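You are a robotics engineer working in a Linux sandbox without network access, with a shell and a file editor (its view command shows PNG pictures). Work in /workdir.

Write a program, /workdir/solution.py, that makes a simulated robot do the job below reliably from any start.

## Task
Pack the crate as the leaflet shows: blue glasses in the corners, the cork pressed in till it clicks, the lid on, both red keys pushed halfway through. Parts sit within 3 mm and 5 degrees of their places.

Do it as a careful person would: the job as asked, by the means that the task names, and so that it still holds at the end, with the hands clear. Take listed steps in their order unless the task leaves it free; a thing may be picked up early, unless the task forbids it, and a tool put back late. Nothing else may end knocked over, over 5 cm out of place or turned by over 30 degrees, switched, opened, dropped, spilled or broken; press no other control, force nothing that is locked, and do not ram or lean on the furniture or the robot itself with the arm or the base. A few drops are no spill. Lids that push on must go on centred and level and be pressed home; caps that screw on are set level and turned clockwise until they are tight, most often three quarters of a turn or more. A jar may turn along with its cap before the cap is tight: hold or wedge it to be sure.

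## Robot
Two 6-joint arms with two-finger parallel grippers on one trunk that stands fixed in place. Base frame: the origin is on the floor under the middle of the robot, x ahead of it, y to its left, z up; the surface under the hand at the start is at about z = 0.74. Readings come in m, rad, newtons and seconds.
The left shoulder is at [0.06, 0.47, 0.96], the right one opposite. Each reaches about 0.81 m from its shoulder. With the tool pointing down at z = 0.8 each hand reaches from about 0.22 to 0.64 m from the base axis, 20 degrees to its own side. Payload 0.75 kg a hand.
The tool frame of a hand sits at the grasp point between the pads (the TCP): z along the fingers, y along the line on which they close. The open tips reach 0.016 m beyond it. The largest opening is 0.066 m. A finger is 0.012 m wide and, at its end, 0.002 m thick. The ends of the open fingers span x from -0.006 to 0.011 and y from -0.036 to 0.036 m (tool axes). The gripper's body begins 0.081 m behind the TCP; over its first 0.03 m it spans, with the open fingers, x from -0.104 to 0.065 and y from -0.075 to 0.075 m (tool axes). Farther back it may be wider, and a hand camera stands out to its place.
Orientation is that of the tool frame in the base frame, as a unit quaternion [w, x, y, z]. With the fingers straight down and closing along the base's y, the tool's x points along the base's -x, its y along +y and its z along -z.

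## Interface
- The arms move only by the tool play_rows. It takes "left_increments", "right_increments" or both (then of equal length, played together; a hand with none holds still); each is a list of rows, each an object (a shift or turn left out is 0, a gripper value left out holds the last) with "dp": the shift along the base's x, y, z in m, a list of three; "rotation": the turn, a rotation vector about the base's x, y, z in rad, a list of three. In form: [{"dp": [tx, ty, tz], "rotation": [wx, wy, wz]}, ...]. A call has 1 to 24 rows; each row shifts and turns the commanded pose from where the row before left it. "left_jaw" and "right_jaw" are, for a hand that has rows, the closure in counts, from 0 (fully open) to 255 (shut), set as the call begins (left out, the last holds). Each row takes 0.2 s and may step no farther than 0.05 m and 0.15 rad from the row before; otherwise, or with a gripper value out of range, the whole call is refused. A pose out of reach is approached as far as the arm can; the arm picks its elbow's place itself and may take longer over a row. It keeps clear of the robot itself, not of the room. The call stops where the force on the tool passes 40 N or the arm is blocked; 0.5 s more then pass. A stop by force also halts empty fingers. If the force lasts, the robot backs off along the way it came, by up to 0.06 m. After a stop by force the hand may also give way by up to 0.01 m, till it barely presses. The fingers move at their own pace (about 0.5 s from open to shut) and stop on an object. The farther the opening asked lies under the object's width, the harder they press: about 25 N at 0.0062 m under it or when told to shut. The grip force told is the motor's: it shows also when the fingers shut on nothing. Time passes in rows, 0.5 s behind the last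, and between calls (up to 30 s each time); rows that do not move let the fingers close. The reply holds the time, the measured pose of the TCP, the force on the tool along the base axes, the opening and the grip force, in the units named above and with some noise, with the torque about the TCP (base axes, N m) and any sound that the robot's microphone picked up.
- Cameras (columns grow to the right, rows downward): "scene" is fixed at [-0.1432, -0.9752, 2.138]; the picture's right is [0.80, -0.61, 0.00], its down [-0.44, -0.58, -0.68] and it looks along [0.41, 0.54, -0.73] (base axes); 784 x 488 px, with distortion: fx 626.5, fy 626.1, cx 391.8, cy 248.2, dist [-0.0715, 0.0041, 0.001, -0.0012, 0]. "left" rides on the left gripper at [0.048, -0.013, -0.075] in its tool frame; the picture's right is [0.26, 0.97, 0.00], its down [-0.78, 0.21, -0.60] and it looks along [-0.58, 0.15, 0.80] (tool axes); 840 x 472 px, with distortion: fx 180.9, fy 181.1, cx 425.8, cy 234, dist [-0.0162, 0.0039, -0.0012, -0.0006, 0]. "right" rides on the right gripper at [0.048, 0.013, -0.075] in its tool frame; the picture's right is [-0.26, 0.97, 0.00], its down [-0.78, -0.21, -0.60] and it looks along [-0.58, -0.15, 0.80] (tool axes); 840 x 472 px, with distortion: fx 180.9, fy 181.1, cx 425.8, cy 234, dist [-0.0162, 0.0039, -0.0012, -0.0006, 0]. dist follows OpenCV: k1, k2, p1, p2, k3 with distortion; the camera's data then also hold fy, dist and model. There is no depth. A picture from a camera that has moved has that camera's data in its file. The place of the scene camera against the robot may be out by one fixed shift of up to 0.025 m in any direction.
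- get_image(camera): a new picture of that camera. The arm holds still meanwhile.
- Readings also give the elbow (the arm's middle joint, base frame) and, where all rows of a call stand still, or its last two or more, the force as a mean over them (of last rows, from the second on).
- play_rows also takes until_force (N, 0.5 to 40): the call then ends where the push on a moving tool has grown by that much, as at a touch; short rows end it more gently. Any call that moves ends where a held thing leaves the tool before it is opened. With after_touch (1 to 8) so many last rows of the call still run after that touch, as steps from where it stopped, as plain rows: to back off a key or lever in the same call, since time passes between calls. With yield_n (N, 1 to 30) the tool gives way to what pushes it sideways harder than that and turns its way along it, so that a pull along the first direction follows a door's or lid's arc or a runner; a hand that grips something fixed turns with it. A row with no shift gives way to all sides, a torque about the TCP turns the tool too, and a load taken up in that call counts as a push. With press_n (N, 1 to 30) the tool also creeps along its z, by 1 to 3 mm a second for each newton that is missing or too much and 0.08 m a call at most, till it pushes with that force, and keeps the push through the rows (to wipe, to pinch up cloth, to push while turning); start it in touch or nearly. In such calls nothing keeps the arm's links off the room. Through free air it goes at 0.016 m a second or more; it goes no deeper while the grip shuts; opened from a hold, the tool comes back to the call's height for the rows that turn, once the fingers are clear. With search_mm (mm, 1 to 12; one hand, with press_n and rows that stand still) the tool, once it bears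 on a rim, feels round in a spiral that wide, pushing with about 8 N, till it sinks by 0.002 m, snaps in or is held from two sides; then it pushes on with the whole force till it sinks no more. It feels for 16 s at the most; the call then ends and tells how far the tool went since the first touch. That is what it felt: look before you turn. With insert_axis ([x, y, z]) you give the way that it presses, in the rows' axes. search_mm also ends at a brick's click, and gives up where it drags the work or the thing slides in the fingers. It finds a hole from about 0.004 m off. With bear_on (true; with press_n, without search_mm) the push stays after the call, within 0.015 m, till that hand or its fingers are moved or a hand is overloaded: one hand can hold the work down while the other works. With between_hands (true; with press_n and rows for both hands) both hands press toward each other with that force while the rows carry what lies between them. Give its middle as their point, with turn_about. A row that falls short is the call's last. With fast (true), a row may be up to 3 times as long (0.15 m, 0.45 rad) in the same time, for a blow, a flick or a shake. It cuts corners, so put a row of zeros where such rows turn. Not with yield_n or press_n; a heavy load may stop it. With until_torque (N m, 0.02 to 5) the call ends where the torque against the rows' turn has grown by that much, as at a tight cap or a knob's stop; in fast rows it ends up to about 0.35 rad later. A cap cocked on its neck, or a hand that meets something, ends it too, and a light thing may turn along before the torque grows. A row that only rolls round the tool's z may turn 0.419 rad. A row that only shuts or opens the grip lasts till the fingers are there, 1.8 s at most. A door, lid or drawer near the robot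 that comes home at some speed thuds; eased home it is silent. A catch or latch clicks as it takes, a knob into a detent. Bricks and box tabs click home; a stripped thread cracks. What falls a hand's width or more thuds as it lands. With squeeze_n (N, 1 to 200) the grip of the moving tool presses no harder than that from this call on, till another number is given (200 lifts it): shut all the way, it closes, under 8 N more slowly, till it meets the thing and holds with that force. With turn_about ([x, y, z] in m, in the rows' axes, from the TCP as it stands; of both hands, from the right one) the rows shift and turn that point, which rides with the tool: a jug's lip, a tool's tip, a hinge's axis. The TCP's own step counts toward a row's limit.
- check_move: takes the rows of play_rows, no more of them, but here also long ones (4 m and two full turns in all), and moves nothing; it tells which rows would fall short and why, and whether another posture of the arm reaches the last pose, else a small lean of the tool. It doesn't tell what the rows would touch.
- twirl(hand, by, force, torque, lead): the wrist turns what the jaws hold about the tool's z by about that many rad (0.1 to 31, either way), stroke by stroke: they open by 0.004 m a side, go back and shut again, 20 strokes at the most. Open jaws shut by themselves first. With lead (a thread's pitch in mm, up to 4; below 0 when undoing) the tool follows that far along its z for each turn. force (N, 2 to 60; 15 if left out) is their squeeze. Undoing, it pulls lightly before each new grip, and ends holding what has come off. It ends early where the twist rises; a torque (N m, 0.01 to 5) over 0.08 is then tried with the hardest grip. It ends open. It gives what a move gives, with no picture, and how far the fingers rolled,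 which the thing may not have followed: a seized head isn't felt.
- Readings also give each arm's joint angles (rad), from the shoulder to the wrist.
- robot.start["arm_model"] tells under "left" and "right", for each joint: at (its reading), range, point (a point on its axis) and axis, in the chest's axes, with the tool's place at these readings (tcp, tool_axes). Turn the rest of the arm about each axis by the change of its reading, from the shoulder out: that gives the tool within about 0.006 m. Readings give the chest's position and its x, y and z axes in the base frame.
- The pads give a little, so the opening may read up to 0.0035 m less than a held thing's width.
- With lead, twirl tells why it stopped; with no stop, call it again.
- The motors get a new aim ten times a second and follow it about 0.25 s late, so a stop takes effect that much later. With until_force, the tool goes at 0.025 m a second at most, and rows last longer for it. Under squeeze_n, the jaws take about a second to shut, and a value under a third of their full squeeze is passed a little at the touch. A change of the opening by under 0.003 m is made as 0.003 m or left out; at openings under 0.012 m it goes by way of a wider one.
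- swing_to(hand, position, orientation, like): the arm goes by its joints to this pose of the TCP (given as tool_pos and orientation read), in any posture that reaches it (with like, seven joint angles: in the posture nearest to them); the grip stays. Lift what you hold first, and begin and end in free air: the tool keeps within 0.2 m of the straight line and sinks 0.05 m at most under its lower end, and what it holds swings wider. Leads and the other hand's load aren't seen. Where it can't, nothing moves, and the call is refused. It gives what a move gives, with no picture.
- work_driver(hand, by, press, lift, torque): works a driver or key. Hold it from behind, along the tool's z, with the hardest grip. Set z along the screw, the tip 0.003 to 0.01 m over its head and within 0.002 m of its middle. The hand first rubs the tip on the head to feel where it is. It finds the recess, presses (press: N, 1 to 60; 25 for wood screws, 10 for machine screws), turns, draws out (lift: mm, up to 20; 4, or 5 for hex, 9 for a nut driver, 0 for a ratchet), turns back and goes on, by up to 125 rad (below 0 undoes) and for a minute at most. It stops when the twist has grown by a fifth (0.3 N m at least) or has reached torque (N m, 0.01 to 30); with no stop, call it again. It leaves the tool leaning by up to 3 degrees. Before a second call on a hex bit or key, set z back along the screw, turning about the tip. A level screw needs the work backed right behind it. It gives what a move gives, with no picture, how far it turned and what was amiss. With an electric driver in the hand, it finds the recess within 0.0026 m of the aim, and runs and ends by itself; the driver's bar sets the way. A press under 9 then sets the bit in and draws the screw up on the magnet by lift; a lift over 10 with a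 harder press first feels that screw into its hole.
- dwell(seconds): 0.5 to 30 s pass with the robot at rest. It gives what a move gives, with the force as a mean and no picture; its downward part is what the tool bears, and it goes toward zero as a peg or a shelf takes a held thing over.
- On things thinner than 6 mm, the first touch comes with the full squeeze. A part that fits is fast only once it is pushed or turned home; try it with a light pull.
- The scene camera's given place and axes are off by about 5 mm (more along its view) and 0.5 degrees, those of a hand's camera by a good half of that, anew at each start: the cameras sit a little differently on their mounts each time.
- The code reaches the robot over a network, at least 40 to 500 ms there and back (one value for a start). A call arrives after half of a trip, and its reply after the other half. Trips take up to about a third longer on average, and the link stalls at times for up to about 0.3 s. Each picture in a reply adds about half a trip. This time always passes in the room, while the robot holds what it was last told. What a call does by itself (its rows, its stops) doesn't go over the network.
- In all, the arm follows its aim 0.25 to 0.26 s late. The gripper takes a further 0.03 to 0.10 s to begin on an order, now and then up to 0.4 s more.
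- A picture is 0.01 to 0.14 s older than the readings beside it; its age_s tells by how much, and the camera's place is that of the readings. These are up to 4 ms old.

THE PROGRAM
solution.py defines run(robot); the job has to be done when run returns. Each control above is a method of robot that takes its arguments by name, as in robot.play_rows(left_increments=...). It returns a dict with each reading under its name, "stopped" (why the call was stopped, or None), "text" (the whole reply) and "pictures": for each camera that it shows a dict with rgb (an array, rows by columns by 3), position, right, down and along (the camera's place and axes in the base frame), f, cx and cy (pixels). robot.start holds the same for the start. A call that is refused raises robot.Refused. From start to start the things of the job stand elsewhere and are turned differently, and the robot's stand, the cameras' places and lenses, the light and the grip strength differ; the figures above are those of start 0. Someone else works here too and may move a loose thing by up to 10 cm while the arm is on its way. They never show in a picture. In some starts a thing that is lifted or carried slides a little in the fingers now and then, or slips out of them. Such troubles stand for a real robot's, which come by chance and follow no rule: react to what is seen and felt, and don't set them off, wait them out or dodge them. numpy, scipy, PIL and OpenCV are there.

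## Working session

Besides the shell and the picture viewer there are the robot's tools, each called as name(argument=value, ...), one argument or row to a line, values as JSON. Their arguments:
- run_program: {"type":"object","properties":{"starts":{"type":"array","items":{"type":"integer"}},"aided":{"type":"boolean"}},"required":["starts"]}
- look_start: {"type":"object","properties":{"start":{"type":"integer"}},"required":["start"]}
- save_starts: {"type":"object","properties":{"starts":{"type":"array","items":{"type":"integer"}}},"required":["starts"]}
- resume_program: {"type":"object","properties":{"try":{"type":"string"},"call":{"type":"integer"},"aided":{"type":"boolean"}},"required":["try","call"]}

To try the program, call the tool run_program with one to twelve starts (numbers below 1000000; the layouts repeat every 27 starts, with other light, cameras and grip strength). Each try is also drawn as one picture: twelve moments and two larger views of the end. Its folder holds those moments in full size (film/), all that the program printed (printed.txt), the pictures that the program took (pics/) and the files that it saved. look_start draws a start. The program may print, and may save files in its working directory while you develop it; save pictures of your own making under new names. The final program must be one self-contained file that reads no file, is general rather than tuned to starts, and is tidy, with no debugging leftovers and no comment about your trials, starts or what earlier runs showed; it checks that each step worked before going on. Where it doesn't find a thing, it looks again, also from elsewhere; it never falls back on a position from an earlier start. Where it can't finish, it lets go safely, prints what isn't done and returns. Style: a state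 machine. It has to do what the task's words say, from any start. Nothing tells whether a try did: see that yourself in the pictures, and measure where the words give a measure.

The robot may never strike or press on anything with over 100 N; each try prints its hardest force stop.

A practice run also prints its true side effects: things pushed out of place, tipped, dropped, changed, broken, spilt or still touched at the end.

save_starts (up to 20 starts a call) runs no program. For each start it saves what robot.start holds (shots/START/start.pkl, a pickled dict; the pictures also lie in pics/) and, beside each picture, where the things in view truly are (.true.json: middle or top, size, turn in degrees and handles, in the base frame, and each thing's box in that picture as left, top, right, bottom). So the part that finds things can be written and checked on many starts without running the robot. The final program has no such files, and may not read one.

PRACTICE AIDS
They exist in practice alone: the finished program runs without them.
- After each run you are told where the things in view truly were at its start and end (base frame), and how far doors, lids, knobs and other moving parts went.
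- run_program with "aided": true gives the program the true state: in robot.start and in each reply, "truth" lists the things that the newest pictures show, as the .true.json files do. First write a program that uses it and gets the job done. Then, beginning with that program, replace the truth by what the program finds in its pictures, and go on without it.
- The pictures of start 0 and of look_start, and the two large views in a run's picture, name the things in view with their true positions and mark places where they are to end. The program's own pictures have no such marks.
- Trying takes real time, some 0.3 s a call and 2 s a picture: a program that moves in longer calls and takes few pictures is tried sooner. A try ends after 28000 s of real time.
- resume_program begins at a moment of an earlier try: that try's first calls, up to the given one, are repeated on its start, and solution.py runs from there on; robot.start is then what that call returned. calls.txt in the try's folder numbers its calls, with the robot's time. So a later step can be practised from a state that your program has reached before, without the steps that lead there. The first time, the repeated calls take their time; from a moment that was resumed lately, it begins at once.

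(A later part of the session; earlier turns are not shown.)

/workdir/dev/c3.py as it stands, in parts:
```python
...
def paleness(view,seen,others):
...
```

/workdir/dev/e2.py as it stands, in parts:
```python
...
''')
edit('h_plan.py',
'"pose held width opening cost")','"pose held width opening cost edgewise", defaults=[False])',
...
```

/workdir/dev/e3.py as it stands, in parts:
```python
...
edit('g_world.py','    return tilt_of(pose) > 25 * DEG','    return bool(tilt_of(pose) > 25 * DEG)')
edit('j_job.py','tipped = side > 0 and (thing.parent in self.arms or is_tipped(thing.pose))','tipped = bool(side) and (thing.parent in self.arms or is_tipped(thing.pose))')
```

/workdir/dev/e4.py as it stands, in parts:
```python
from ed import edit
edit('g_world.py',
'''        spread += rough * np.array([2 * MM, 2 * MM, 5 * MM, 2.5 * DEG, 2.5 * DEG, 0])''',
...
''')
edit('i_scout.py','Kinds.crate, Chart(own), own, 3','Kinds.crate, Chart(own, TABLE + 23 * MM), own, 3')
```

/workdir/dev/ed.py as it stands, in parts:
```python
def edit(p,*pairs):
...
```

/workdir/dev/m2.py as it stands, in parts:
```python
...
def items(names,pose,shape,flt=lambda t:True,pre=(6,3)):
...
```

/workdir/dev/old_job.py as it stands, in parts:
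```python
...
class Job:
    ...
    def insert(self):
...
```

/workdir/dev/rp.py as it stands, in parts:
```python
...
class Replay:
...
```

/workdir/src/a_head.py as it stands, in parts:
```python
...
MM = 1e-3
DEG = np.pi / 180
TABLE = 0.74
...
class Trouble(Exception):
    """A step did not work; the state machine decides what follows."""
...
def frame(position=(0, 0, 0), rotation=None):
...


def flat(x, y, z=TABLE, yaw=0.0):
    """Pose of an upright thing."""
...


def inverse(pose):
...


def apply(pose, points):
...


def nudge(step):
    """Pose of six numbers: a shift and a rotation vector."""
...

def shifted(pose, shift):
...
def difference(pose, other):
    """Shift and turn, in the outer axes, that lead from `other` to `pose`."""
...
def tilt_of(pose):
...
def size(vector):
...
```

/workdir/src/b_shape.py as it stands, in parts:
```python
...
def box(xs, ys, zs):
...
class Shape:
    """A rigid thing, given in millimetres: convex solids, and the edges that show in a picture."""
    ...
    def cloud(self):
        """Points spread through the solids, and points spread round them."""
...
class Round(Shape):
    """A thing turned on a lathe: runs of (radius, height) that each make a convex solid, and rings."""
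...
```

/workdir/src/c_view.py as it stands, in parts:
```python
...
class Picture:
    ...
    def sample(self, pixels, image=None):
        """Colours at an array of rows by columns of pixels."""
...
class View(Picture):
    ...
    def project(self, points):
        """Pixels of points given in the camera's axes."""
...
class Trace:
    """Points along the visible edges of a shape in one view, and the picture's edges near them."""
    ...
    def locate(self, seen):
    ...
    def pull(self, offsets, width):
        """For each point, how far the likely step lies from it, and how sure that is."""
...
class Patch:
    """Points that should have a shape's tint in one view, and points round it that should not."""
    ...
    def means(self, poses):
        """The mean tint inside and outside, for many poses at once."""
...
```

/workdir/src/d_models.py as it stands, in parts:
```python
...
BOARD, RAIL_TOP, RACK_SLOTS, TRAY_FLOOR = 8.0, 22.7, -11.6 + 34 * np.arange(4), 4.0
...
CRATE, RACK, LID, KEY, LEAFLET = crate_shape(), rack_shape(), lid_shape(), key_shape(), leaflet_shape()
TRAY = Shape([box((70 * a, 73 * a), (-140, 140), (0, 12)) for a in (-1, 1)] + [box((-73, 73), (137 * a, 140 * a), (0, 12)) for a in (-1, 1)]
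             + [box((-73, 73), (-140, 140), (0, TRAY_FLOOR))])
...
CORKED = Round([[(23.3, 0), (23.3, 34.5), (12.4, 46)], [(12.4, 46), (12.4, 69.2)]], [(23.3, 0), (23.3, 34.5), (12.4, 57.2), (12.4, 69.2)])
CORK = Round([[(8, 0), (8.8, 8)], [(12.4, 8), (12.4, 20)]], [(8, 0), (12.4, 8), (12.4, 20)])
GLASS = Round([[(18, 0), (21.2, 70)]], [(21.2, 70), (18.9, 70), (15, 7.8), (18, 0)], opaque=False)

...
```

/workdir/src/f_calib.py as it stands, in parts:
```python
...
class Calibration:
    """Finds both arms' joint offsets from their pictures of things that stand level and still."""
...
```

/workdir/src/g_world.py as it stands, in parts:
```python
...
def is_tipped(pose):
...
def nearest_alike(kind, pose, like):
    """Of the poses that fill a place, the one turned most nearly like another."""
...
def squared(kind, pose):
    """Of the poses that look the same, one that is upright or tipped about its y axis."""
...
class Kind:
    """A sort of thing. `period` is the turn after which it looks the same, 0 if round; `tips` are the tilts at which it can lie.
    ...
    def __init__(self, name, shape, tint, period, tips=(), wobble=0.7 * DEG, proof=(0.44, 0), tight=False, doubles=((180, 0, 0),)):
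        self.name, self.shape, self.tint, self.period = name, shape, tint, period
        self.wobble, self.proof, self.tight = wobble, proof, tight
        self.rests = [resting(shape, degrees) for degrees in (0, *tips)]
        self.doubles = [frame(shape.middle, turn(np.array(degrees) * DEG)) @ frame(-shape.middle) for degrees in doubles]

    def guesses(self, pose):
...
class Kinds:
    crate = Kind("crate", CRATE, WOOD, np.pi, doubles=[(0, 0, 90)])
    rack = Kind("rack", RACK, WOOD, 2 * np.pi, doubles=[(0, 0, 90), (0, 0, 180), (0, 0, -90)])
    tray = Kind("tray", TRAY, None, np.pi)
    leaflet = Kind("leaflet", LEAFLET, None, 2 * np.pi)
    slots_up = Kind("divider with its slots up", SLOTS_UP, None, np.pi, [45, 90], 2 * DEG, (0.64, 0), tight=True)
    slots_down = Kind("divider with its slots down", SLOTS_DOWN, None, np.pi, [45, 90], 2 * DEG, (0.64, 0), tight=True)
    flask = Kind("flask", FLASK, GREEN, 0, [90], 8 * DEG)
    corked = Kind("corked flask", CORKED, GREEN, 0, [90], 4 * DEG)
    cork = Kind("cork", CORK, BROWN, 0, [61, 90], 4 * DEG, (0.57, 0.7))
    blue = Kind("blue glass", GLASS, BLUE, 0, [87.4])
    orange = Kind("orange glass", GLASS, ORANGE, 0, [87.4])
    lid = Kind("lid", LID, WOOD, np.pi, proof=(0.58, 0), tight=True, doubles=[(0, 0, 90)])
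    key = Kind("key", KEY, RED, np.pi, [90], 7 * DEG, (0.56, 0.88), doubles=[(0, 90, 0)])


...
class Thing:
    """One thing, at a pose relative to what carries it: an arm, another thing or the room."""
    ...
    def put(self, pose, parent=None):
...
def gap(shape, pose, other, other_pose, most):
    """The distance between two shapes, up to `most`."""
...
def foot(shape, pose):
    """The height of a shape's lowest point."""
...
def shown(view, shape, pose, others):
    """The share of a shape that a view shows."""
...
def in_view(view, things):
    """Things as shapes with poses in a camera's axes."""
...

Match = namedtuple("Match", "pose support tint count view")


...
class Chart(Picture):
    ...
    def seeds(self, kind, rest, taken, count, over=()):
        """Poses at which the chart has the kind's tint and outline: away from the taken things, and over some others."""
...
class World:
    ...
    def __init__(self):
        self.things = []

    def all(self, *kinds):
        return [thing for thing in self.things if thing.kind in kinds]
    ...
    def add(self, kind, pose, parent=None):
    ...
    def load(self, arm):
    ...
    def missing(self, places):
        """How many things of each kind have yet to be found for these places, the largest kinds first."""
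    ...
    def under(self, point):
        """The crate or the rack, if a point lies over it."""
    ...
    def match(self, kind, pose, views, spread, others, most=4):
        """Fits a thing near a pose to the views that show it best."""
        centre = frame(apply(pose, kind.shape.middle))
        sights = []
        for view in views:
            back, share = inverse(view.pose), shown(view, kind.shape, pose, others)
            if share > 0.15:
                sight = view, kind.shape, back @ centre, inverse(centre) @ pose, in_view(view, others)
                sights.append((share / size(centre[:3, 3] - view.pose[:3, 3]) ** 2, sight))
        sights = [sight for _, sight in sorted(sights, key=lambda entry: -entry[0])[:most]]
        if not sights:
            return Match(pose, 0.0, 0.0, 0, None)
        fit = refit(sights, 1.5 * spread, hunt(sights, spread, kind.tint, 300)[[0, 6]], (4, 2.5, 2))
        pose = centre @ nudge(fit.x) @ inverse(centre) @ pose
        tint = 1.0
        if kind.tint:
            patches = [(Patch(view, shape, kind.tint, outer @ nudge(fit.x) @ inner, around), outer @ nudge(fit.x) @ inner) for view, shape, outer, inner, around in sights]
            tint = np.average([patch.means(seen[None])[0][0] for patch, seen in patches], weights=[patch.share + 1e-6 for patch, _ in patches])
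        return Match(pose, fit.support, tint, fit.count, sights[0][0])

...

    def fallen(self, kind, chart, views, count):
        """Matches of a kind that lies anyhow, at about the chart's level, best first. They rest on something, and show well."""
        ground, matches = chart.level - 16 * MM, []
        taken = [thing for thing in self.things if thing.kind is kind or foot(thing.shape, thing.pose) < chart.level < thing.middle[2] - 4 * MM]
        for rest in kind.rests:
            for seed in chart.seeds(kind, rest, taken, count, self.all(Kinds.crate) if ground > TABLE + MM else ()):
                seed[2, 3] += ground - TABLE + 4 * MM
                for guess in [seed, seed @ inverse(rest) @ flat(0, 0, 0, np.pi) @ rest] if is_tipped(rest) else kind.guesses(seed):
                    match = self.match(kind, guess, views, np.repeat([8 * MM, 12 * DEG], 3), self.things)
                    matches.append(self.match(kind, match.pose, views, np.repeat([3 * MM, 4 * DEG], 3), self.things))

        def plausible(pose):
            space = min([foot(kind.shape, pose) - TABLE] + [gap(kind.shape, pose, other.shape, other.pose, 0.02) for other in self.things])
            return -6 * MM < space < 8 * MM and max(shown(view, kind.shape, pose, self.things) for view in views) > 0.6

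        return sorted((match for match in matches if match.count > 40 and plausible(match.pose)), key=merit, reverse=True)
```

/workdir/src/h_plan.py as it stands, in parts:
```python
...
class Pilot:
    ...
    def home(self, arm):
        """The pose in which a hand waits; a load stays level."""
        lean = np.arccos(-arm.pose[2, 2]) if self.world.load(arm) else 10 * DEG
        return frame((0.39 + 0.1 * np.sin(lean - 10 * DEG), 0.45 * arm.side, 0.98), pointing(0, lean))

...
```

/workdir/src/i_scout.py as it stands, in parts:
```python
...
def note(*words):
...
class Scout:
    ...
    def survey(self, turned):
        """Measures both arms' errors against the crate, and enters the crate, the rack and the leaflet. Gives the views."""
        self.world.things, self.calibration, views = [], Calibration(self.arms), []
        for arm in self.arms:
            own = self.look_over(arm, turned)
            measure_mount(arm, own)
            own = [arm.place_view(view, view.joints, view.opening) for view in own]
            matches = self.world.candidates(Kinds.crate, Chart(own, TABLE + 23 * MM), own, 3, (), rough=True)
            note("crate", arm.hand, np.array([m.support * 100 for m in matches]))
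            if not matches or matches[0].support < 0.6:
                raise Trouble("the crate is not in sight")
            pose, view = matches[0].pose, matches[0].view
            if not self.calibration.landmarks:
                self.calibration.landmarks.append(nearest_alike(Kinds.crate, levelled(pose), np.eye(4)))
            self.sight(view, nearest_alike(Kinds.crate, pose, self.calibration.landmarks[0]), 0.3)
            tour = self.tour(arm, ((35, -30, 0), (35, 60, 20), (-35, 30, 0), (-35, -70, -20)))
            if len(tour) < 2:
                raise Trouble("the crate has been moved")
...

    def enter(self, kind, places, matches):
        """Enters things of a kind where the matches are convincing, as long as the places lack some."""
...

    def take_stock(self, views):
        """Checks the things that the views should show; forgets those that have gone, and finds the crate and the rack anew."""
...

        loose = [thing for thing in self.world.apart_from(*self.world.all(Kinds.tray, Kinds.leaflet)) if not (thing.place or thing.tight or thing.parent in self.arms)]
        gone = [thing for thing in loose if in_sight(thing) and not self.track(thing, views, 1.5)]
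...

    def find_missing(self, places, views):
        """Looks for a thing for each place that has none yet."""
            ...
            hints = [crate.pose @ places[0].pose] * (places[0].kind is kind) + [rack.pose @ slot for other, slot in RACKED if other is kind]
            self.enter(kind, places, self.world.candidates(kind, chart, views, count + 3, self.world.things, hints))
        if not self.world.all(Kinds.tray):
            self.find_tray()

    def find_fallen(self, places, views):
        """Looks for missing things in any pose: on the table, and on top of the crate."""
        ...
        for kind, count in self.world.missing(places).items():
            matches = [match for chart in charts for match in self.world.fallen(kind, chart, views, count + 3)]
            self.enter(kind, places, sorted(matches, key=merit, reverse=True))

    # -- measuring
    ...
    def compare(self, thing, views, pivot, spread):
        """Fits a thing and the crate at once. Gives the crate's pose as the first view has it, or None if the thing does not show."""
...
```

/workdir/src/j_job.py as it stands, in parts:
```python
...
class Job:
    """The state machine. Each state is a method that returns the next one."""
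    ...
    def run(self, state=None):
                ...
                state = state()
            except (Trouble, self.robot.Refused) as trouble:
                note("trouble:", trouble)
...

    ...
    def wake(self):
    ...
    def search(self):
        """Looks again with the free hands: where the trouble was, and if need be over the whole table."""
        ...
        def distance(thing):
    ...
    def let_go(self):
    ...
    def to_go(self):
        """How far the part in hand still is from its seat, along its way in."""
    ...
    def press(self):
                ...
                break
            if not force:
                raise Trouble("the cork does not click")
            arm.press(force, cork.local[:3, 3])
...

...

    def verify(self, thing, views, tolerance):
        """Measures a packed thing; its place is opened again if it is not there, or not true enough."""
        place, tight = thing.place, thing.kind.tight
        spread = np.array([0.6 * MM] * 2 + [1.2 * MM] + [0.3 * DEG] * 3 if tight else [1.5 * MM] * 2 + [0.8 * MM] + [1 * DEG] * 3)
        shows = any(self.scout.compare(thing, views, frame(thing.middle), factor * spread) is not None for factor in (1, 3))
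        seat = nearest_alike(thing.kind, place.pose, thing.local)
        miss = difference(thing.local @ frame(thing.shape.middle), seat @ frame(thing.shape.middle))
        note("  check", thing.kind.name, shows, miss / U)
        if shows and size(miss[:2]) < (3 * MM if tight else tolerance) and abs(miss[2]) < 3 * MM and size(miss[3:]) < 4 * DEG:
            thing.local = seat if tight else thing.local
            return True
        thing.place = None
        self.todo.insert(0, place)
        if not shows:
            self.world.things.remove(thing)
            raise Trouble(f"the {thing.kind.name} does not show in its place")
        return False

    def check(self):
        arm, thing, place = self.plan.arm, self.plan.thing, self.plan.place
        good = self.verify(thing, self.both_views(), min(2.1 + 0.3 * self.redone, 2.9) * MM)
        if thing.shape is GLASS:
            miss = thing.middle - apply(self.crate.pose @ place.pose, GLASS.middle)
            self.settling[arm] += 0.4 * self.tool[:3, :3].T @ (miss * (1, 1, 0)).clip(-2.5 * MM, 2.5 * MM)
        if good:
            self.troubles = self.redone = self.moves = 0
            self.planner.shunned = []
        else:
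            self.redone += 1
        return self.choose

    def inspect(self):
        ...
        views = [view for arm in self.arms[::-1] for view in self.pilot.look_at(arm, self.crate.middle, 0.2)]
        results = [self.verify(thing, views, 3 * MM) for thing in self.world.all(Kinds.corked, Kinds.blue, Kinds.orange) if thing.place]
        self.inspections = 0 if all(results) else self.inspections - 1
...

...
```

View /workdir/v/a.png

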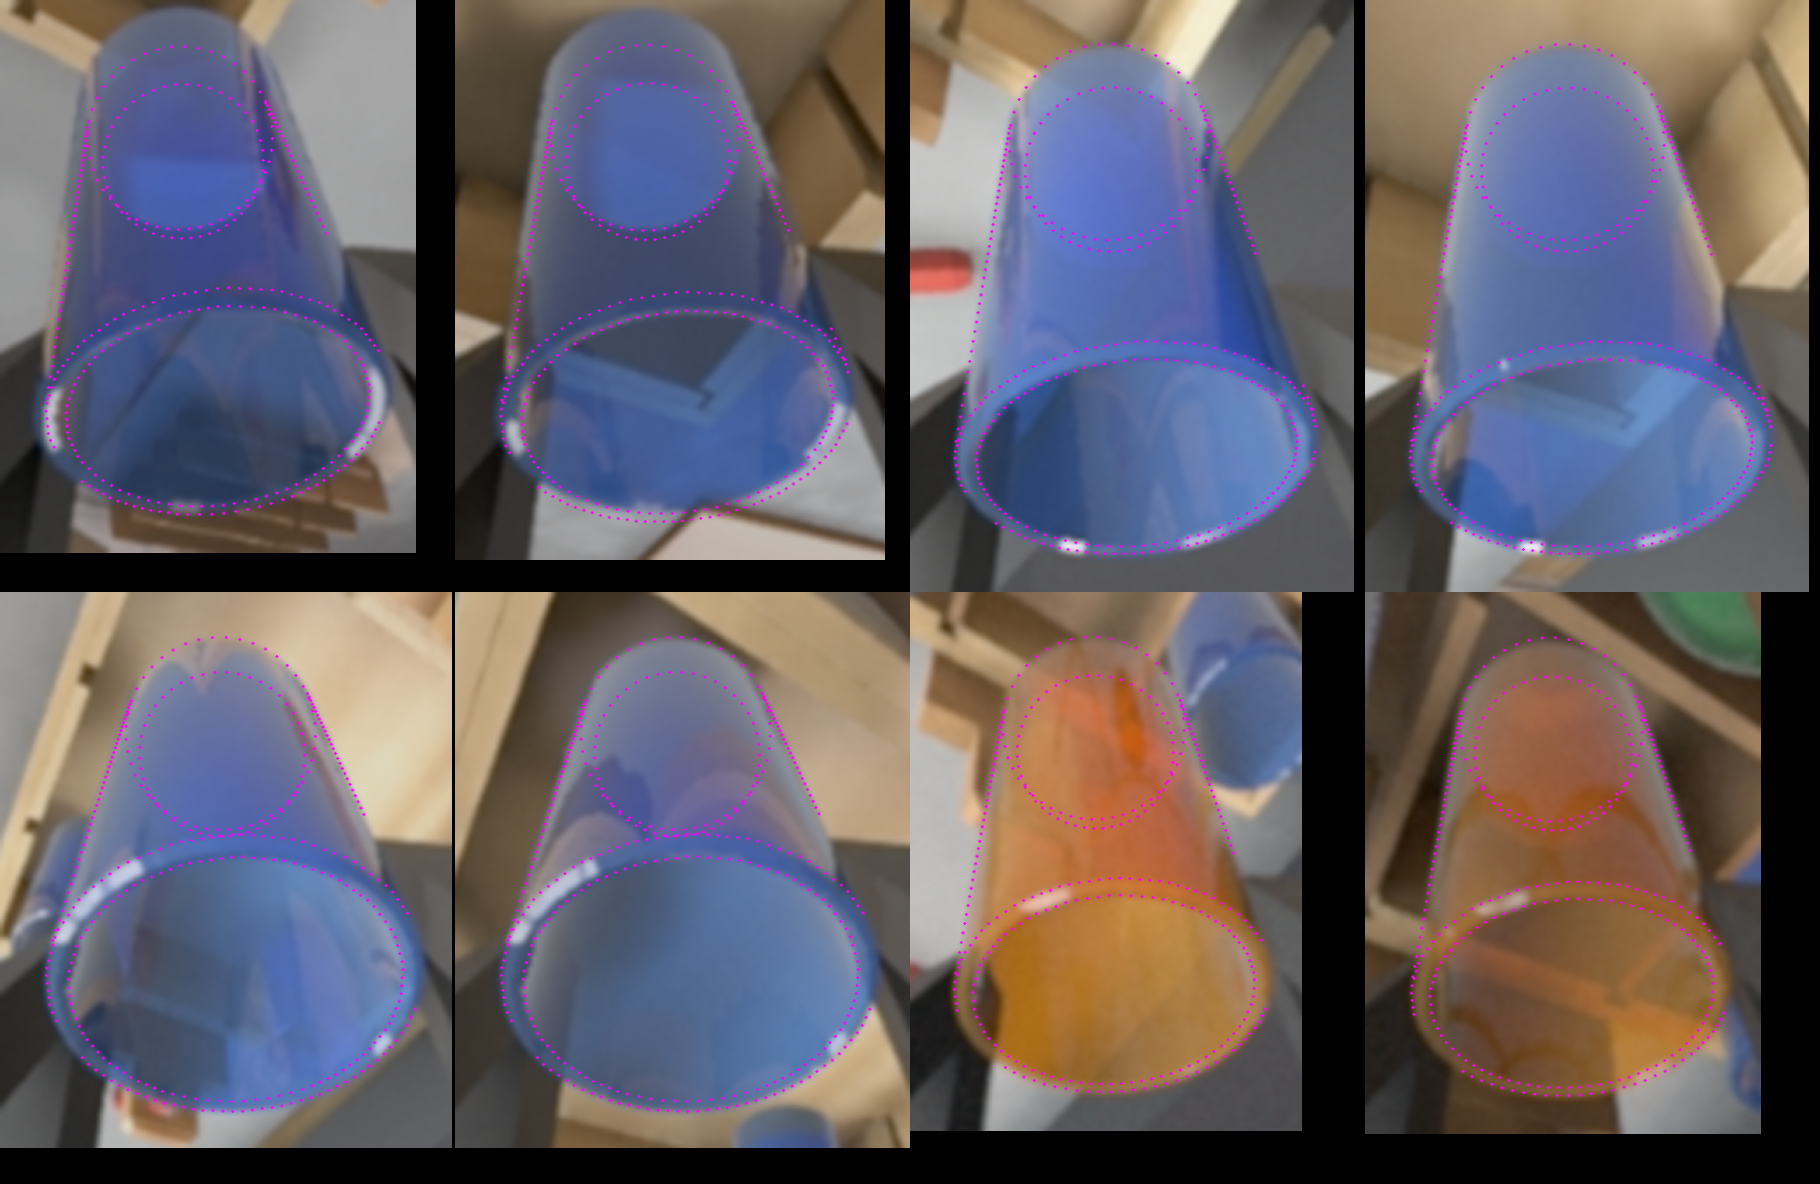

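```bash
cd /workdir/dev && cp -r ../src ../bak/src_ctx6_start; ls -la /tmp/f1_*; cat f2.py; cat > z5.py <<'E'
import pickle,numpy as np
D=sum((pickle.load(open(f'/tmp/f1_{h}.pkl','rb')) for h in (0,1)),[])
proof={'divider with its slots up':(.64,0),'flask':(.44,0),'cork':(.57,.7),'blue glass':(.44,0),'orange glass':(.44,0),'key':(.56,.88),'lid':(.58,0)}
for k,(s,t) in proof.items():
    print(k)
    R=[d for d in D if d['kind']==k and d['how']!='known' and d['support']>s and d['tint']>max(t,.3 if d['support']>.6 else .55) and d['count']>60]
    seen=set()
    for d in sorted(R,key=lambda d:-d['count']):
        key=(d['tag'],tuple((d['pos']/25).round()))
        if key in seen or len(seen)>=13: continue
        seen.add(key); print('  ',d['tag'][0][-10:],d['tag'][1],d['how'][-1],'sup %.2f tint %.2f n %3d novel %.2f in %.2f out %.2f space %.0f tilt %.0f'%tuple(d[x] for x in('support','tint','count','novel','ins','outs','space','tilt')),d['pos'].round())
E
python z5.py
```

```text
-rw-r--r-- 1 agent agent 124925 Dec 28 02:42 /tmp/f1_0.pkl
-rw-r--r-- 1 agent agent 107223 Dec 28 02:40 /tmp/f1_1.pkl
import pickle,numpy as np,sys
np.set_printoptions(precision=0,suppress=True)
O=pickle.load(open('/tmp/f1_0.pkl','rb'))+pickle.load(open('/tmp/f1_1.pkl','rb'))
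for kind in sorted({o['kind'] for o in O}):
    K=[o for o in O if o['kind']==kind and o['how']=='known' and o['support']>.42]
    print('\n##',kind,len(K),*['%s %s'%(f,(100*np.percentile([o[f] for o in K],[0,5,50])).round()) for f in('support','novel','tint','shown')],'contrast',(100*np.percentile([o['ins']-o['outs'] for o in K],[0,5,50])).round(),'space',np.percentile([o['space'] for o in K],[0,5,95,100]))
    F=[o for o in O if o['kind']==kind and o['how']!='known' and o['tint']>.3 and o['support']>.44]; seen=set(); n=0
    for o in sorted(F,key=lambda o:-o['novel']*min(o['tint']+.3,1)):
        key=(o['tag'][0],tuple((o['pos']/25).round()))
        if key in seen: continue
        seen.add(key); n+=1
        if n<=7: print(' ',o['tag'][0][2:],o['tag'][1],o['how'][-1],*['%s %d'%(f[:3],100*o[f]) for f in('support','novel','tint','ins','outs','shown')],'n',o['count'],'sp %.0f'%o['space'],o['pos'],'tilt %.0f'%o['tilt'])
divider with its slots up
   18_start60 348 0 sup 0.71 tint 1.00 n 247 novel 0.28 in 0.38 out 0.53 space 3 tilt 37 [470. 238. 764.]
   18_start60 348 0 sup 0.67 tint 1.00 n 234 novel 0.43 in 0.38 out 0.35 space 3 tilt 142 [469. 237. 765.]
   18_start61 148 0 sup 0.65 tint 1.00 n 176 novel 0.38 in 0.92 out 0.31 space -5 tilt 152 [427. 193. 761.]
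   18_start63 83 0 sup 0.66 tint 1.00 n 146 novel 0.23 in 0.71 out 0.52 space -5 tilt 29 [430. 305. 760.]
   17_start46 190 0 sup 0.68 tint 1.00 n 136 novel 0.73 in 0.99 out 0.03 space -1 tilt 91 [461. 129. 741.]
   18_start61 0 0 sup 0.68 tint 1.00 n 129 novel 0.11 in 1.00 out 0.68 space -4 tilt 32 [606. 231. 770.]
   18_start63 230 0 sup 0.72 tint 1.00 n 123 novel 0.00 in 0.58 out 0.25 space 0 tilt 158 [430. 306. 763.]
   17_start46 190 1 sup 0.66 tint 1.00 n 114 novel 0.14 in 0.88 out 0.55 space 6 tilt 28 [387.  -4. 819.]
   18_start60 221 0 sup 0.66 tint 1.00 n 111 novel 0.38 in 0.70 out 0.22 space -6 tilt 143 [ 666. -254.  756.]
   17_start46 190 0 sup 0.81 tint 1.00 n 109 novel 0.01 in 0.75 out 0.54 space 2 tilt 49 [531. 173. 758.]
   17_start51 517 1 sup 0.64 tint 1.00 n 104 novel 0.10 in 0.96 out 0.32 space -3 tilt 81 [314. -61. 777.]
   18_start60 221 0 sup 0.74 tint 1.00 n 101 novel 0.45 in 0.94 out 0.27 space 4 tilt 130 [615. 129. 762.]
   18_start63 83 1 sup 0.71 tint 1.00 n  96 novel 0.42 in 0.25 out 0.24 space -1 tilt 96 [382. -47. 815.]
flask
cork
   18_start61 0 0 sup 0.71 tint 0.97 n 228 novel 0.70 in 0.96 out 0.29 space 0 tilt 93 [416. 279. 753.]
   18_start63 0 1 sup 0.57 tint 0.99 n 199 novel 0.22 in 0.99 out 0.70 space -4 tilt 120 [580.  99. 786.]
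   18_start61 0 1 sup 0.59 tint 0.88 n 195 novel 0.34 in 0.77 out 0.47 space -4 tilt 116 [581. -91. 787.]
   18_start63 230 1 sup 0.58 tint 0.93 n 179 novel 0.18 in 0.96 out 0.66 space 3 tilt 112 [384. -64. 805.]
   18_start62 0 1 sup 0.61 tint 0.99 n 170 novel 0.35 in 0.99 out 0.65 space -4 tilt 115 [547.   2. 784.]
   18_start63 230 1 sup 0.63 tint 0.93 n 169 novel 0.22 in 0.96 out 0.72 space 4 tilt 109 [383. -61. 806.]
   16_start17 0 1 sup 0.58 tint 1.00 n 161 novel 0.28 in 1.00 out 0.70 space -4 tilt 111 [526.   2. 787.]
   18_start63 192 1 sup 0.60 tint 0.96 n 150 novel 0.23 in 0.95 out 0.67 space -4 tilt 124 [375.  77. 793.]
   18_start62 181 1 sup 0.64 tint 0.92 n 135 novel 0.16 in 0.91 out 0.57 space -1 tilt 118 [385.  71. 798.]
   18_start63 230 0 sup 0.64 tint 0.92 n 130 novel 0.38 in 0.92 out 0.43 space -6 tilt 148 [444. 201. 751.]
   18_start63 192 1 sup 0.62 tint 1.00 n 126 novel 0.25 in 1.00 out 0.95 space -4 tilt 62 [369.  75. 780.]
   18_start60 348 1 sup 0.57 tint 0.79 n 123 novel 0.24 in 0.79 out 0.42 space 4 tilt 91 [377.  17. 807.]
   18_start61 55 1 sup 0.66 tint 0.92 n 113 novel 0.47 in 0.92 out 0.97 space 2 tilt 27 [ 553. -105.  806.]
blue glass
   17_start51 517 0 sup 0.53 tint 0.99 n 385 novel 0.56 in 1.00 out 0.18 space -2 tilt 79 [ 619. -202.  766.]
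   17_start51 517 0 sup 0.53 tint 0.99 n 341 novel 0.62 in 0.99 out 0.37 space -2 tilt 74 [ 584. -163.  767.]
   17_start51 517 0 sup 0.51 tint 0.98 n 308 novel 0.56 in 0.98 out 0.41 space -3 tilt 110 [ 586. -162.  768.]
   18_start60 221 0 sup 0.57 tint 0.90 n 101 novel 0.63 in 0.90 out 0.02 space -5 tilt 102 [535.  11. 763.]
orange glass
   17_start51 517 1 sup 0.45 tint 0.56 n 262 novel 0.16 in 0.57 out 0.20 space -2 tilt 105 [358.  -3. 815.]
   17_start51 517 1 sup 0.51 tint 0.56 n 252 novel 0.14 in 0.50 out 0.13 space 0 tilt 97 [362. -50. 809.]
   18_start62 92 0 sup 0.46 tint 0.77 n 231 novel 0.20 in 0.76 out 0.30 space -4 tilt 90 [621. 339. 777.]
   18_start63 230 0 sup 0.50 tint 0.82 n 218 novel 0.14 in 0.82 out 0.57 space 1 tilt 126 [458. 199. 787.]
   18_start62 158 1 sup 0.47 tint 0.70 n 207 novel 0.10 in 0.70 out 0.32 space 0 tilt 101 [363. -47. 808.]
   18_start62 0 0 sup 0.45 tint 0.85 n 198 novel 0.28 in 0.92 out 0.38 space -5 tilt 91 [624. 339. 776.]
   18_start61 55 1 sup 0.48 tint 0.64 n 197 novel 0.43 in 0.64 out 0.66 space -4 tilt 146 [429. -55. 824.]
   17_start46 190 0 sup 0.60 tint 1.00 n 191 novel 0.14 in 1.00 out 0.52 space -6 tilt 86 [475. 200. 758.]
   18_start61 240 0 sup 0.54 tint 0.56 n 156 novel 0.18 in 0.56 out 0.43 space -3 tilt 52 [605. 112. 780.]
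   18_start62 81 0 sup 0.62 tint 0.66 n 106 novel 0.53 in 0.66 out 0.31 space 5 tilt 90 [ 743. -129.  772.]
   18_start60 221 1 sup 0.44 tint 0.84 n 106 novel 0.33 in 0.84 out 0.72 space -2 tilt 108 [314.  41. 806.]
   17_start46 190 1 sup 0.45 tint 0.87 n 105 novel 0.13 in 0.87 out 0.64 space 2 tilt 14 [352.   6. 829.]
   17_start46 190 1 sup 0.51 tint 0.92 n 101 novel 0.27 in 0.92 out 0.67 space 4 tilt 68 [353.  31. 811.]
key
   17_start49 0 0 sup 0.70 tint 0.91 n 129 novel 0.75 in 0.98 out 0.00 space 0 tilt 77 [641.  86. 749.]
lid
   18_start61 148 0 sup 0.73 tint 0.90 n 600 novel 0.75 in 0.91 out 0.01 space -0 tilt 0 [ 705. -338.  757.]
   18_start61 0 0 sup 0.70 tint 0.99 n 496 novel 0.76 in 0.99 out 0.00 space -1 tilt 0 [ 703. -340.  756.]
   18_start61 101 0 sup 0.76 tint 0.98 n 470 novel 0.80 in 0.98 out 0.00 space -0 tilt 0 [ 705. -339.  757.]
   18_start61 240 0 sup 0.76 tint 0.83 n 277 novel 0.80 in 0.84 out 0.00 space -2 tilt 0 [ 705. -338.  756.]
```

```bash
cd /workdir/dev && python f2.py | grep '##' | cut -c1-250; python - <<'E'
import pickle,numpy as np
D=sum((pickle.load(open(f'/tmp/f1_{h}.pkl','rb')) for h in (0,1)),[])
for d in sorted([d for d in D if d['how']=='known' and d['support']>.44],key=lambda d:d['novel']/d['support'])[:14]: print(d['tag'],d['kind'],'sup %.2f tint %.2f n %3d novel %.2f shown %.2f space %.0f'%tuple(d[x] for x in('support','tint','count','novel','shown','space')),d['pos'].round())
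E
```

```text
## blue glass 77 support [45. 50. 60.] novel [50. 54. 69.] tint [68. 84. 92.] shown [ 49.  63. 100.] contrast [17. 44. 82.] space [-2. -2.  1.  2.]
## cork 16 support [46. 55. 72.] novel [24. 36. 77.] tint [85. 88. 99.] shown [ 60.  87. 100.] contrast [ 0.  0. 85.] space [-5. -4.  1.  2.]
## divider with its slots up 36 support [70. 71. 76.] novel [34. 40. 58.] tint [100. 100. 100.] shown [29. 45. 89.] contrast [-0.  0. 22.] space [-3. -3.  0.  1.]
## flask 17 support [52. 56. 63.] novel [54. 59. 68.] tint [59. 74. 86.] shown [ 97.  99. 100.] contrast [59. 74. 86.] space [-5. -3.  1.  2.]
## key 39 support [68. 69. 76.] novel [64. 68. 77.] tint [82. 90. 98.] shown [ 31.  96. 100.] contrast [81. 90. 99.] space [-5. -3.  1.  1.]
## lid 18 support [69. 71. 76.] novel [75. 76. 79.] tint [94. 95. 99.] shown [83. 91. 99.] contrast [93. 96. 99.] space [-3. -3. -1.  0.]
## orange glass 86 support [47. 51. 57.] novel [49. 54. 65.] tint [51. 64. 94.] shown [ 50.  71. 100.] contrast [38. 51. 84.] space [-4. -2.  1.  3.]
('018_start61', 148) divider with its slots up sup 0.84 tint 1.00 n 253 novel 0.34 shown 1.00 space 0 [527. 214. 769.]
('018_start63', 192) divider with its slots up sup 0.76 tint 1.00 n  84 novel 0.38 shown 0.57 space -3 [566. 305. 767.]
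('018_start61', 148) cork sup 0.46 tint 0.91 n  58 novel 0.24 shown 0.60 space -5 [256. 196. 754.]
('018_start63', 0) divider with its slots up sup 0.75 tint 1.00 n 288 novel 0.41 shown 1.00 space 0 [531. 306. 774.]
('018_start63', 230) divider with its slots up sup 0.70 tint 1.00 n  86 novel 0.40 shown 0.59 space -3 [566. 305. 767.]
('018_start63', 192) divider with its slots up sup 0.79 tint 1.00 n  87 novel 0.47 shown 0.60 space -2 [532. 306. 767.]
('018_start63', 230) divider with its slots up sup 0.78 tint 1.00 n  86 novel 0.48 shown 0.59 space -3 [532. 305. 766.]
('018_start62', 0) divider with its slots up sup 0.74 tint 1.00 n 224 novel 0.48 shown 0.94 space -2 [571. 292. 768.]
('018_start61', 240) divider with its slots up sup 0.71 tint 1.00 n  50 novel 0.46 shown 0.49 space -1 [563. 214. 768.]
('018_start62', 81) divider with its slots up sup 0.84 tint 1.00 n 131 novel 0.55 shown 0.83 space -0 [568. 292. 769.]
('018_start61', 0) divider with its slots up sup 0.80 tint 1.00 n 267 novel 0.54 shown 0.96 space -0 [527. 213. 769.]
('018_start63', 151) divider with its slots up sup 0.76 tint 1.00 n  52 novel 0.51 shown 0.57 space -1 [532. 307. 769.]
('018_start63', 230) cork sup 0.57 tint 1.00 n 112 novel 0.40 shown 0.97 space -2 [534. 199. 756.]
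('018_start61', 55) blue glass sup 0.72 tint 0.95 n  54 novel 0.50 shown 0.60 space 0 [ 540. -351.  779.]
```

```bash
cd /workdir/dev && python c3.py 2>&1 | tail -22 | cut -c1-230; sed -n 1,58p ../src/d_models.py
```

```text
('018_start63', 133) | tilt   2 z 753 sup 0.80 tint 1.00 plug nan/0 head 0.31 | tilt 174 z 752 sup 0.35 tint 1.00 plug 0.32/70 head 0.31
('018_start63', 133) | tilt   3 z 753 sup 0.82 tint 1.00 plug nan/0 head 0.32 | tilt 177 z 760 sup 0.69 tint 1.00 plug 0.34/70 head 0.28
('018_start63', 158) | tilt   3 z 749 sup 0.80 tint 0.91 plug nan/0 head 0.51 | tilt 176 z 751 sup 0.75 tint 0.92 plug 0.72/70 head 0.32
('018_start63', 158) | tilt   4 z 747 sup 0.84 tint 0.91 plug nan/0 head 0.37 | tilt 176 z 754 sup 0.76 tint 0.94 plug 0.51/70 head 0.23
('017_start42', 276) | tilt   2 z 749 sup 0.83 tint 1.00 plug nan/0 head 0.32 | tilt 179 z 749 sup 0.36 tint 1.00 plug 0.31/70 head 0.31
('017_start42', 276) | tilt   3 z 750 sup 0.84 tint 1.00 plug nan/0 head 0.27 | tilt 177 z 757 sup 0.71 tint 1.00 plug 0.26/70 head 0.27
Traceback (most recent call last):
  File "/workdir/dev/c3.py", line 19, in <module>
    n=int(l[:4]); job,robot,views=views_after(run,n,'choose'); pose=job.world.one(Kinds.cork).pose
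                                                                    ^^^^^^^^^^^^^^^^^^^^^^^^^^^^^^
AttributeError: 'NoneType' object has no attribute 'pose'
# ---------------------------------------------------------------- the things, in millimetres

FLOOR, WALL_TOP, POST_SHOULDER, LID_TOP, POST_TOP = 7.5, 51.0, 81.0, 89.0, 115.7
PITCH, TENON, CORK_SEAT = 55.0, 94.5, 49.2
BOARD, RAIL_TOP, RACK_SLOTS, TRAY_FLOOR = 8.0, 22.7, -11.6 + 34 * np.arange(4), 4.0


def crate_shape():
    """Origin under its middle; the posts stand on its y axis."""
    wall, chamfer, hole = WALL_TOP, POST_TOP - 4.2, 106.3
    solids = [box((-90, 90), (-90, 90), (0, FLOOR))]
    edges = stack(rectangle(90, 90, 0), rectangle(90, 90, wall)) + stack(rectangle(81, 81, FLOOR), rectangle(81, 81, wall))
    for a, b in product((-1, 1), repeat=2):
        for at in (b * PITCH / 2 - 1.9, b * PITCH / 2 + 1.9):
            edges += [((81 * a, at, 10), (81 * a, at, 46)), ((at, 81 * a, 10), (at, 81 * a, 46))]
        near, far = (30 * a, 90 * b), (30 * a, 99 * b)
        edges += loop([(*far, 0), (*far, POST_SHOULDER), (*near, POST_SHOULDER), (*near, wall)])[:3]
        for y in (90 * b, 99 * b):
            edges += [((15 * a, y, POST_SHOULDER), (30 * a, y, POST_SHOULDER)), ((15 * a, y, POST_SHOULDER), (15 * a, y, chamfer))]
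    for b in (-1, 1):
        post, top = (90 * b, 99 * b), rectangle(13, 2.5, POST_TOP, (0, TENON * b))
        solids += [box((-90, 90), (81 * b, 90 * b), (0, wall)), box((81 * b, 90 * b), (-90, 90), (0, wall)),
                   box((-30, 30), post, (0, POST_SHOULDER)), box((-15, 15), post, (0, LID_TOP)),
                   box((-15, -6.4), post, (0, chamfer)), box((6.4, 15), post, (0, chamfer)),
                   [*box((-15, 15), post, (hole, chamfer)), *top]]
        edges += loop(top) + [((-30, 99 * b, 0), (30, 99 * b, 0))]
        for y in post:
            edges += loop([(-6.4, y, LID_TOP), (6.4, y, LID_TOP), (6.4, y, hole), (-6.4, y, hole)]) + [((-15, y, chamfer), (15, y, chamfer))]
    return Shape(solids, edges)


def divider_shape(slots_up):
    """Origin under its middle; it runs along its y axis."""
    half = [(23.8, 42), (25.7, 35), (25.7, 20.5), (29.3, 20.5), (29.3, 35), (31.2, 42), (81.5, 42), (84, 35), (84, 7), (81.5, 0)]
    profile = [(y, z if slots_up else 42 - z) for y, z in half + [(-y, z) for y, z in half[::-1]]]
    faces = [[(x, y, z) for y, z in profile] for x in (-1.5, 1.5)]
    return Shape([faces[0] + faces[1]], loop(faces[0]) + loop(faces[1]))


def rack_shape():
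    """Origin under the middle of its board; the rails run along its y axis."""
    solids, edges = [box((-103.5, 103.5), (-109, 109), (0, BOARD))], stack(rectangle(103.5, 109, 0), rectangle(103.5, 109, BOARD))
    for x, b in product(RACK_SLOTS, (-1, 1)):
        solids.append(box((x + 2.4 * b, x + 8 * b), (-70, 70), (BOARD, RAIL_TOP)))
        edges += loop(rectangle(2.8, 70, RAIL_TOP, (x + 5.2 * b, 0))) + [((x + 8 * b, -70, BOARD), (x + 8 * b, 70, BOARD))]
    return Shape(solids, edges)


def lid_shape():
    """Origin under its middle; the slots lie on its y axis."""
    edges = stack(rectangle(90.2, 112.2, 0), rectangle(90.2, 112.2, 7.8)) + stack(rectangle(49.8, 8.8, 8), rectangle(49.6, 8.6, 33.6))
    for b in (-1, 1):
        edges += loop(rectangle(15.8, 5.2, 7.8, (0, TENON * b)))
    return Shape([box((-90, 90), (-112, 112), (0, 7.8)), box((-49.6, 49.6), (-8.6, 8.6), (0, 33.6))], edges)


def key_shape():
    """Origin at its middle; it runs along its y axis."""
```

```bash
cd /workdir/dev && cat > ee.py <<'E'
from ed import edit
edit('d_models.py',
'CORK = Round([[(8, 0), (8.8, 8)], [(12.4, 8), (12.4, 20)]], [(8, 0), (12.4, 8), (12.4, 20)])\n',
'''CORK_RUNS = [(8, 0), (8.8, 8)], [(12.4, 8), (12.4, 20)]
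CORK, CORK_PLUG, CORK_HEAD = Round(CORK_RUNS, [(8, 0), (12.4, 8), (12.4, 20)]), Round(CORK_RUNS[:1], []), Round(CORK_RUNS[1:], [])
''',
'TRAY = Shape(','STAND = Shape([box((80, 183), (-620, 620), (0, 99))])  # the front of the block that carries the arms\nTRAY = Shape(')
edit('g_world.py',
'''        self.wobble, self.proof, self.tight = wobble, proof, tight
''','''        self.wobble, self.proof, self.tight = wobble, proof, tight
        self.spread = np.array([7 * MM, 7 * MM, 2.5 * MM, wobble, wobble, 6 * DEG if period else 0.1 * DEG])
''',
'''    tray = Kind("tray"''','''    stand = Kind("stand", STAND, None, 2 * np.pi)
    tray = Kind("tray"''',
'Match = namedtuple("Match", "pose support tint count view")\n','''def paleness(view, seen, others):
    """From -1 to 1, whether a cork's plug looks paler than its head, as it should; 0 where one of them is hidden."""
    lights = []
    for part, cover in ((CORK_PLUG, CORK_HEAD), (CORK_HEAD, CORK_PLUG)):
        points = apply(seen, part.cloud[0])
        points = points[view.shows(points, [*others, (cover, seen)])]
        if len(points) < 8:
            return 0.0
        lights.append(view.sample(view.project(points)[None]).mean())
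    return np.clip((lights[0] / (lights[1] + 1e-3) - 1.35) / 0.4, -1, 1)


def novelty(view, shape, seen, others):
    """The share of a shape's edges that a view shows, leaving out those that other shapes account for."""
    trace = Trace(view, shape, seen, others, 3.0)
    if trace.count < 3:
        return 0.0
    trace.search(seen, 2)
    weights = trace.pull(np.zeros(trace.count), 0.8)[1]
    for other, pose in others:
        known = Trace(view, other, pose, others, 2.0) if gap(shape, seen, other, pose, 0.1) < 0.1 else None
        if known and known.count:
            known.locate(pose)
            apart = trace.origin[:, None] - known.origin
            along = (abs((apart * known.normal).sum(2)) < 1.5) & (abs(trace.tangent @ known.tangent.T) > 0.9)
            weights[(along & (np.linalg.norm(apart, axis=2) < 3)).any(1)] = 0
    return weights.sum() / trace.weight.sum()


Match = namedtuple("Match", "pose support tint count views")
''',
'''        self.things = []

    def all''','''        self.things = [Thing(Kinds.stand, flat(0, 0))]

    def all''',
'return Match(pose, 0.0, 0.0, 0, None)','return Match(pose, 0.0, 0.0, 0, [])',
('        tint = 1.0\n        if kind.tint:','    def fallen('),
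'''        support, tint, sights = fit.support, 1.0, [(view, outer @ nudge(fit.x) @ inner, around) for view, _, outer, inner, around in sights]
        if kind.tint:
            patches = [(Patch(view, kind.shape, kind.tint, seen, around), seen) for view, seen, around in sights]
            tint = np.average([patch.means(seen[None])[0][0] for patch, seen in patches], weights=[patch.share + 1e-6 for patch, _ in patches])
        if kind is Kinds.cork and is_tipped(pose):
            support += 0.15 * paleness(*sights[0])
        return Match(pose, support, tint, fit.count, [view for view, _, _ in sights])

    def is_new(self, kind, match):
        """Whether a match rests on something without cutting into it, and is not made up of the edges of known things."""
        space = min([foot(kind.shape, match.pose) - TABLE] + [gap(kind.shape, match.pose, other.shape, other.pose, 0.02) for other in self.things])
        shares = (novelty(view, kind.shape, inverse(view.pose) @ match.pose, in_view(view, self.things)) for view in match.views[:2])
        return -6 * MM < space < 10 * MM and np.mean(list(shares)) > 0.85 * kind.proof[0]

    def candidates(self, kind, chart, views, count, others, rough=False):
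        """Matches of an upright kind apart from other things, best first. Rough views are uncalibrated, and used singly."""
        big, most, matches = kind.shape.radius > 0.05, 1 if rough else 4, []
        taken = [thing for thing in others if (big or thing.kind not in (Kinds.rack, Kinds.tray)) and not isinstance(thing.parent, Arm)]
        spread = kind.spread + rough * np.array([6 * MM, 6 * MM, 5 * MM, 2.5 * DEG, 2.5 * DEG, 0])
        for seed in chart.seeds(kind, kind.rests[0], taken, count) if kind.tint else ():
            seed[2, 3] += TRAY_FLOOR * MM * (kind.shape is GLASS) + BOARD * MM * (not big and bool(self.under(seed[:3, 3])))
            matches += [self.match(kind, guess, views, spread, others, most) for guess in (kind.guesses(seed) if kind.period else [seed])]
        for factor in (1, 0.5) if matches and big else ():
            matches += [self.match(kind, guess, views, factor * spread, others, most) for guess in kind.guesses(max(matches, key=merit).pose)]
        return sorted(matches, key=merit, reverse=True)

''',
'''best first. They rest on something, and show well."""''','''and shows well."""''',
('\n        def plausible(pose):',None),
'''        return [match for match in matches if match.count > 90 and match.tint > 0.7
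                and max(shown(view, kind.shape, match.pose, self.things) for view in match.views) > 0.6]
''')
edit('i_scout.py',
'''        self.world.things, self.calibration, views = [], Calibration(self.arms), []''',
'''        self.world.things, self.calibration, views = self.world.all(Kinds.stand), Calibration(self.arms), []''',
'matches[0].pose, matches[0].view\n','matches[0].pose, matches[0].views[0]\n',
('    def enter(self, kind, places, matches):','    def take_stock('),
'''    def enter(self, kind, places, matches, expected=False):
        """Enters things of a kind where the matches are convincing, as long as the places lack some."""
        for match in sorted(matches, key=merit, reverse=True):
            middle = apply(match.pose, kind.shape.middle)
            known = [thing for thing in self.world.things if thing.kind not in (Kinds.rack, Kinds.tray)]
            if (kind in self.world.missing(places) and match.support > kind.proof[0] and match.tint > max(kind.proof[1], 0.3 if match.support > 0.6 else 0.55)
                    and all(thing.shape.distance(apply(inverse(thing.pose), [middle]))[0] > 3 * MM for thing in known)
                    and (expected or self.world.is_new(kind, match))):
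                self.world.add(kind, match.pose).put(squared(kind, match.pose), self.world.under(middle))
                note("found", kind.name, round(match.support, 2), round(match.tint, 2), middle / MM, round(tilt_of(match.pose) / DEG))

''',
'self.world.all(Kinds.tray, Kinds.leaflet))','self.world.all(Kinds.stand, Kinds.tray, Kinds.leaflet))',
'''            self.enter(kind, places, self.world.candidates(kind, chart, views, count + 3, self.world.things, hints))
''','''            self.enter(kind, places, [self.world.match(kind, hint, views, kind.spread, self.world.things) for hint in hints], expected=True)
            if kind in self.world.missing(places):
                self.enter(kind, places, self.world.candidates(kind, chart, views, count + 3, self.world.things))
''',
'''            matches = [match for chart in charts for match in self.world.fallen(kind, chart, views, count + 3)]
            self.enter(kind, places, sorted(matches, key=merit, reverse=True))
''','''            self.enter(kind, places, [match for chart in charts for match in self.world.fallen(kind, chart, views, count + 3)])
''')
edit('h_plan.py',
'lean = np.arccos(-arm.pose[2, 2]) if self.world.load(arm) else 10 * DEG','lean = min(np.arccos(-arm.pose[2, 2]), 40 * DEG) if self.world.load(arm) else 10 * DEG',
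'a load stays level."""','a load stays about level."""')
edit('j_job.py',
'except (Trouble, self.robot.Refused) as trouble:','except (Trouble, self.robot.Refused, ValueError, cv2.error) as trouble:',
'''            if not force:
                raise''','''            if self.to_go() < -5 * MM:
                self.let_go()
                raise Trouble("the fingers have slid down the cork")
            if not force:
                raise''',
('    def verify(self, thing, views, tolerance):','    def check(self):'),
'''    def verify(self, thing, views, tolerance):
        """Measures a packed thing; its place is opened again if it is not there, or not true enough."""
        def measured(shift, height, tilt):
            return self.scout.compare(thing, views, frame(thing.middle), np.r_[shift, shift, height, [tilt] * 3]) is not None

        def miss():
            return difference(thing.local @ frame(thing.shape.middle), seat @ frame(thing.shape.middle))

        place, tight = thing.place, thing.kind.tight
        spread = np.array([0.6 * MM, 1.2 * MM, 0.3 * DEG] if tight else [1.5 * MM, 0.8 * MM, 1 * DEG])
        shows = measured(*spread) or measured(*3 * spread)
        seat = nearest_alike(thing.kind, place.pose, thing.local)
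        seated = shows and abs(miss()[2]) < 3 * MM and size(miss()[3:]) < 4 * DEG
        note("  check0", thing.kind.name, shows, miss() / U)
        if seated and not thing.kind.period:
            thing.local = shifted(seat, miss()[:3] * (1, 1, 0))
            measured(1.5 * MM, 0.1 * MM, 0.15 * DEG)
        note("  check", thing.kind.name, shows, miss() / U)
        if seated and size(miss()[:2]) < (3 * MM if tight else tolerance):
            thing.local = seat if tight else thing.local
            return True
        thing.place = None
        self.todo.insert(0, place)
        if not shows:
            self.world.things.remove(thing)
            raise Trouble(f"the {thing.kind.name} does not show in its place")
        return False

''',
'min(2.1 + 0.3 * self.redone, 2.9) * MM','min(1.9 + 0.25 * self.redone, 2.8) * MM',
'self.verify(thing, views, 3 * MM)','self.verify(thing, views, 2.7 * MM)')
E
python ee.py && cd .. && python build.py && cd dev && cat s4.py | head -30; cat lib.py | head -8
```

```text
from l3 import *
d='/workdir/runs/018_start61'; robot=Replay(d,0); job=Job(robot); rp.note=lambda *w:0
job.wake(); views=job.scout.survey(0); job.scout.find_missing(job.todo,views); W=job.world
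print({k.name:c for k,c in W.missing(job.todo).items()})
ch=Chart(views)
for kind in W.missing(job.todo):
    for m in W.candidates(kind,ch,views,5,W.things): print(kind.name,round(m.support,2),round(m.tint,2),m.count,m.pose[:3,3]/MM,round(tilt_of(m.pose)/DEG))
grid('a',[(ch.colour.clip(0,1)**.7*255).astype(np.uint8).repeat(3,0).repeat(3,1)],1)
import glob
for _f in sorted(glob.glob('/workdir/src/*.py')): exec(compile(open(_f).read(),_f,'exec'),globals())
import pickle,json,os,time
from util import zoom,save,lastrun
from sheet import sheet
def loadview(path):
    path=path[:-4] if path.endswith('.png') else path
    d=json.load(open(path+'.json')); d['rgb']=cv2.imread(path+'.png')[:,:,::-1].copy(); return View(d)
```

```bash
cd /workdir/dev && cat > s5.py <<'E'
from l3 import *
runs=sorted(os.path.basename(d) for d in glob.glob('/workdir/runs/01[678]_*'))
for run in runs[int(sys.argv[1])::2]:
    robot=Replay('/workdir/runs/'+run,0); job=Job(robot); t0=time.time()
    try: job.wake(); views=job.scout.survey(0)
    except BaseException as e: print(run,'skip',repr(e)); continue
    W=job.world; rej=[]; f=W.is_new
    def g(kind,m):
        r=f(kind,m)
        if not r: rej.append('%s %.2f/%.2f %s'%(kind.name,m.support,m.tint,m.pose[:3,3]/MM))
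        return r
    W.is_new=g; t1=time.time()
    job.scout.find_missing(job.todo,views); m1={k.name:c for k,c in W.missing(job.todo).items()}; t2=time.time(); n=len(W.things)
    job.scout.find_fallen(job.todo,views)
    print(run,'%.0f %.0f %.0f'%(t1-t0,t2-t1,time.time()-t2),m1,'fallen',[(t.kind.name,t.middle/MM,round(tilt_of(t.pose)/DEG)) for t in W.things[n:]],'rej',rej[:3],flush=True)
E
(python s5.py 0 > /tmp/s5a.txt 2>&1 &) ; timeout 570 python s5.py 1 > /tmp/s5b.txt 2>&1; sleep 5; cat /tmp/s5a.txt /tmp/s5b.txt | cut -c1-330
```

```text
016_start0 skip Trouble('the crate has been moved')
016_start17 19 11 0 {} fallen [] rej []
017_start41 18 11 0 {} fallen [] rej []
016_start10 18 11 0 {} fallen [] rej []
016_start9 skip Trouble('the crate has been moved')
017_start42 skip Trouble('the crate has been moved')
017_start45 18 10 0 {} fallen [] rej []
Traceback (most recent call last):
  File "/workdir/dev/s5.py", line 4, in <module>
    robot=Replay('/workdir/runs/'+run,0); job=Job(robot); t0=time.time()
  File "/workdir/dev/rp.py", line 10, in __init__
    s.off=len(open(d+'/calls.txt').read().strip().split('\n'))-(len(s.L)-1)
              ~~~~^^^^^^^^^^^^^^^^
FileNotFoundError: [Errno 2] No such file or directory: '/workdir/runs/017_start47/calls.txt'
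```

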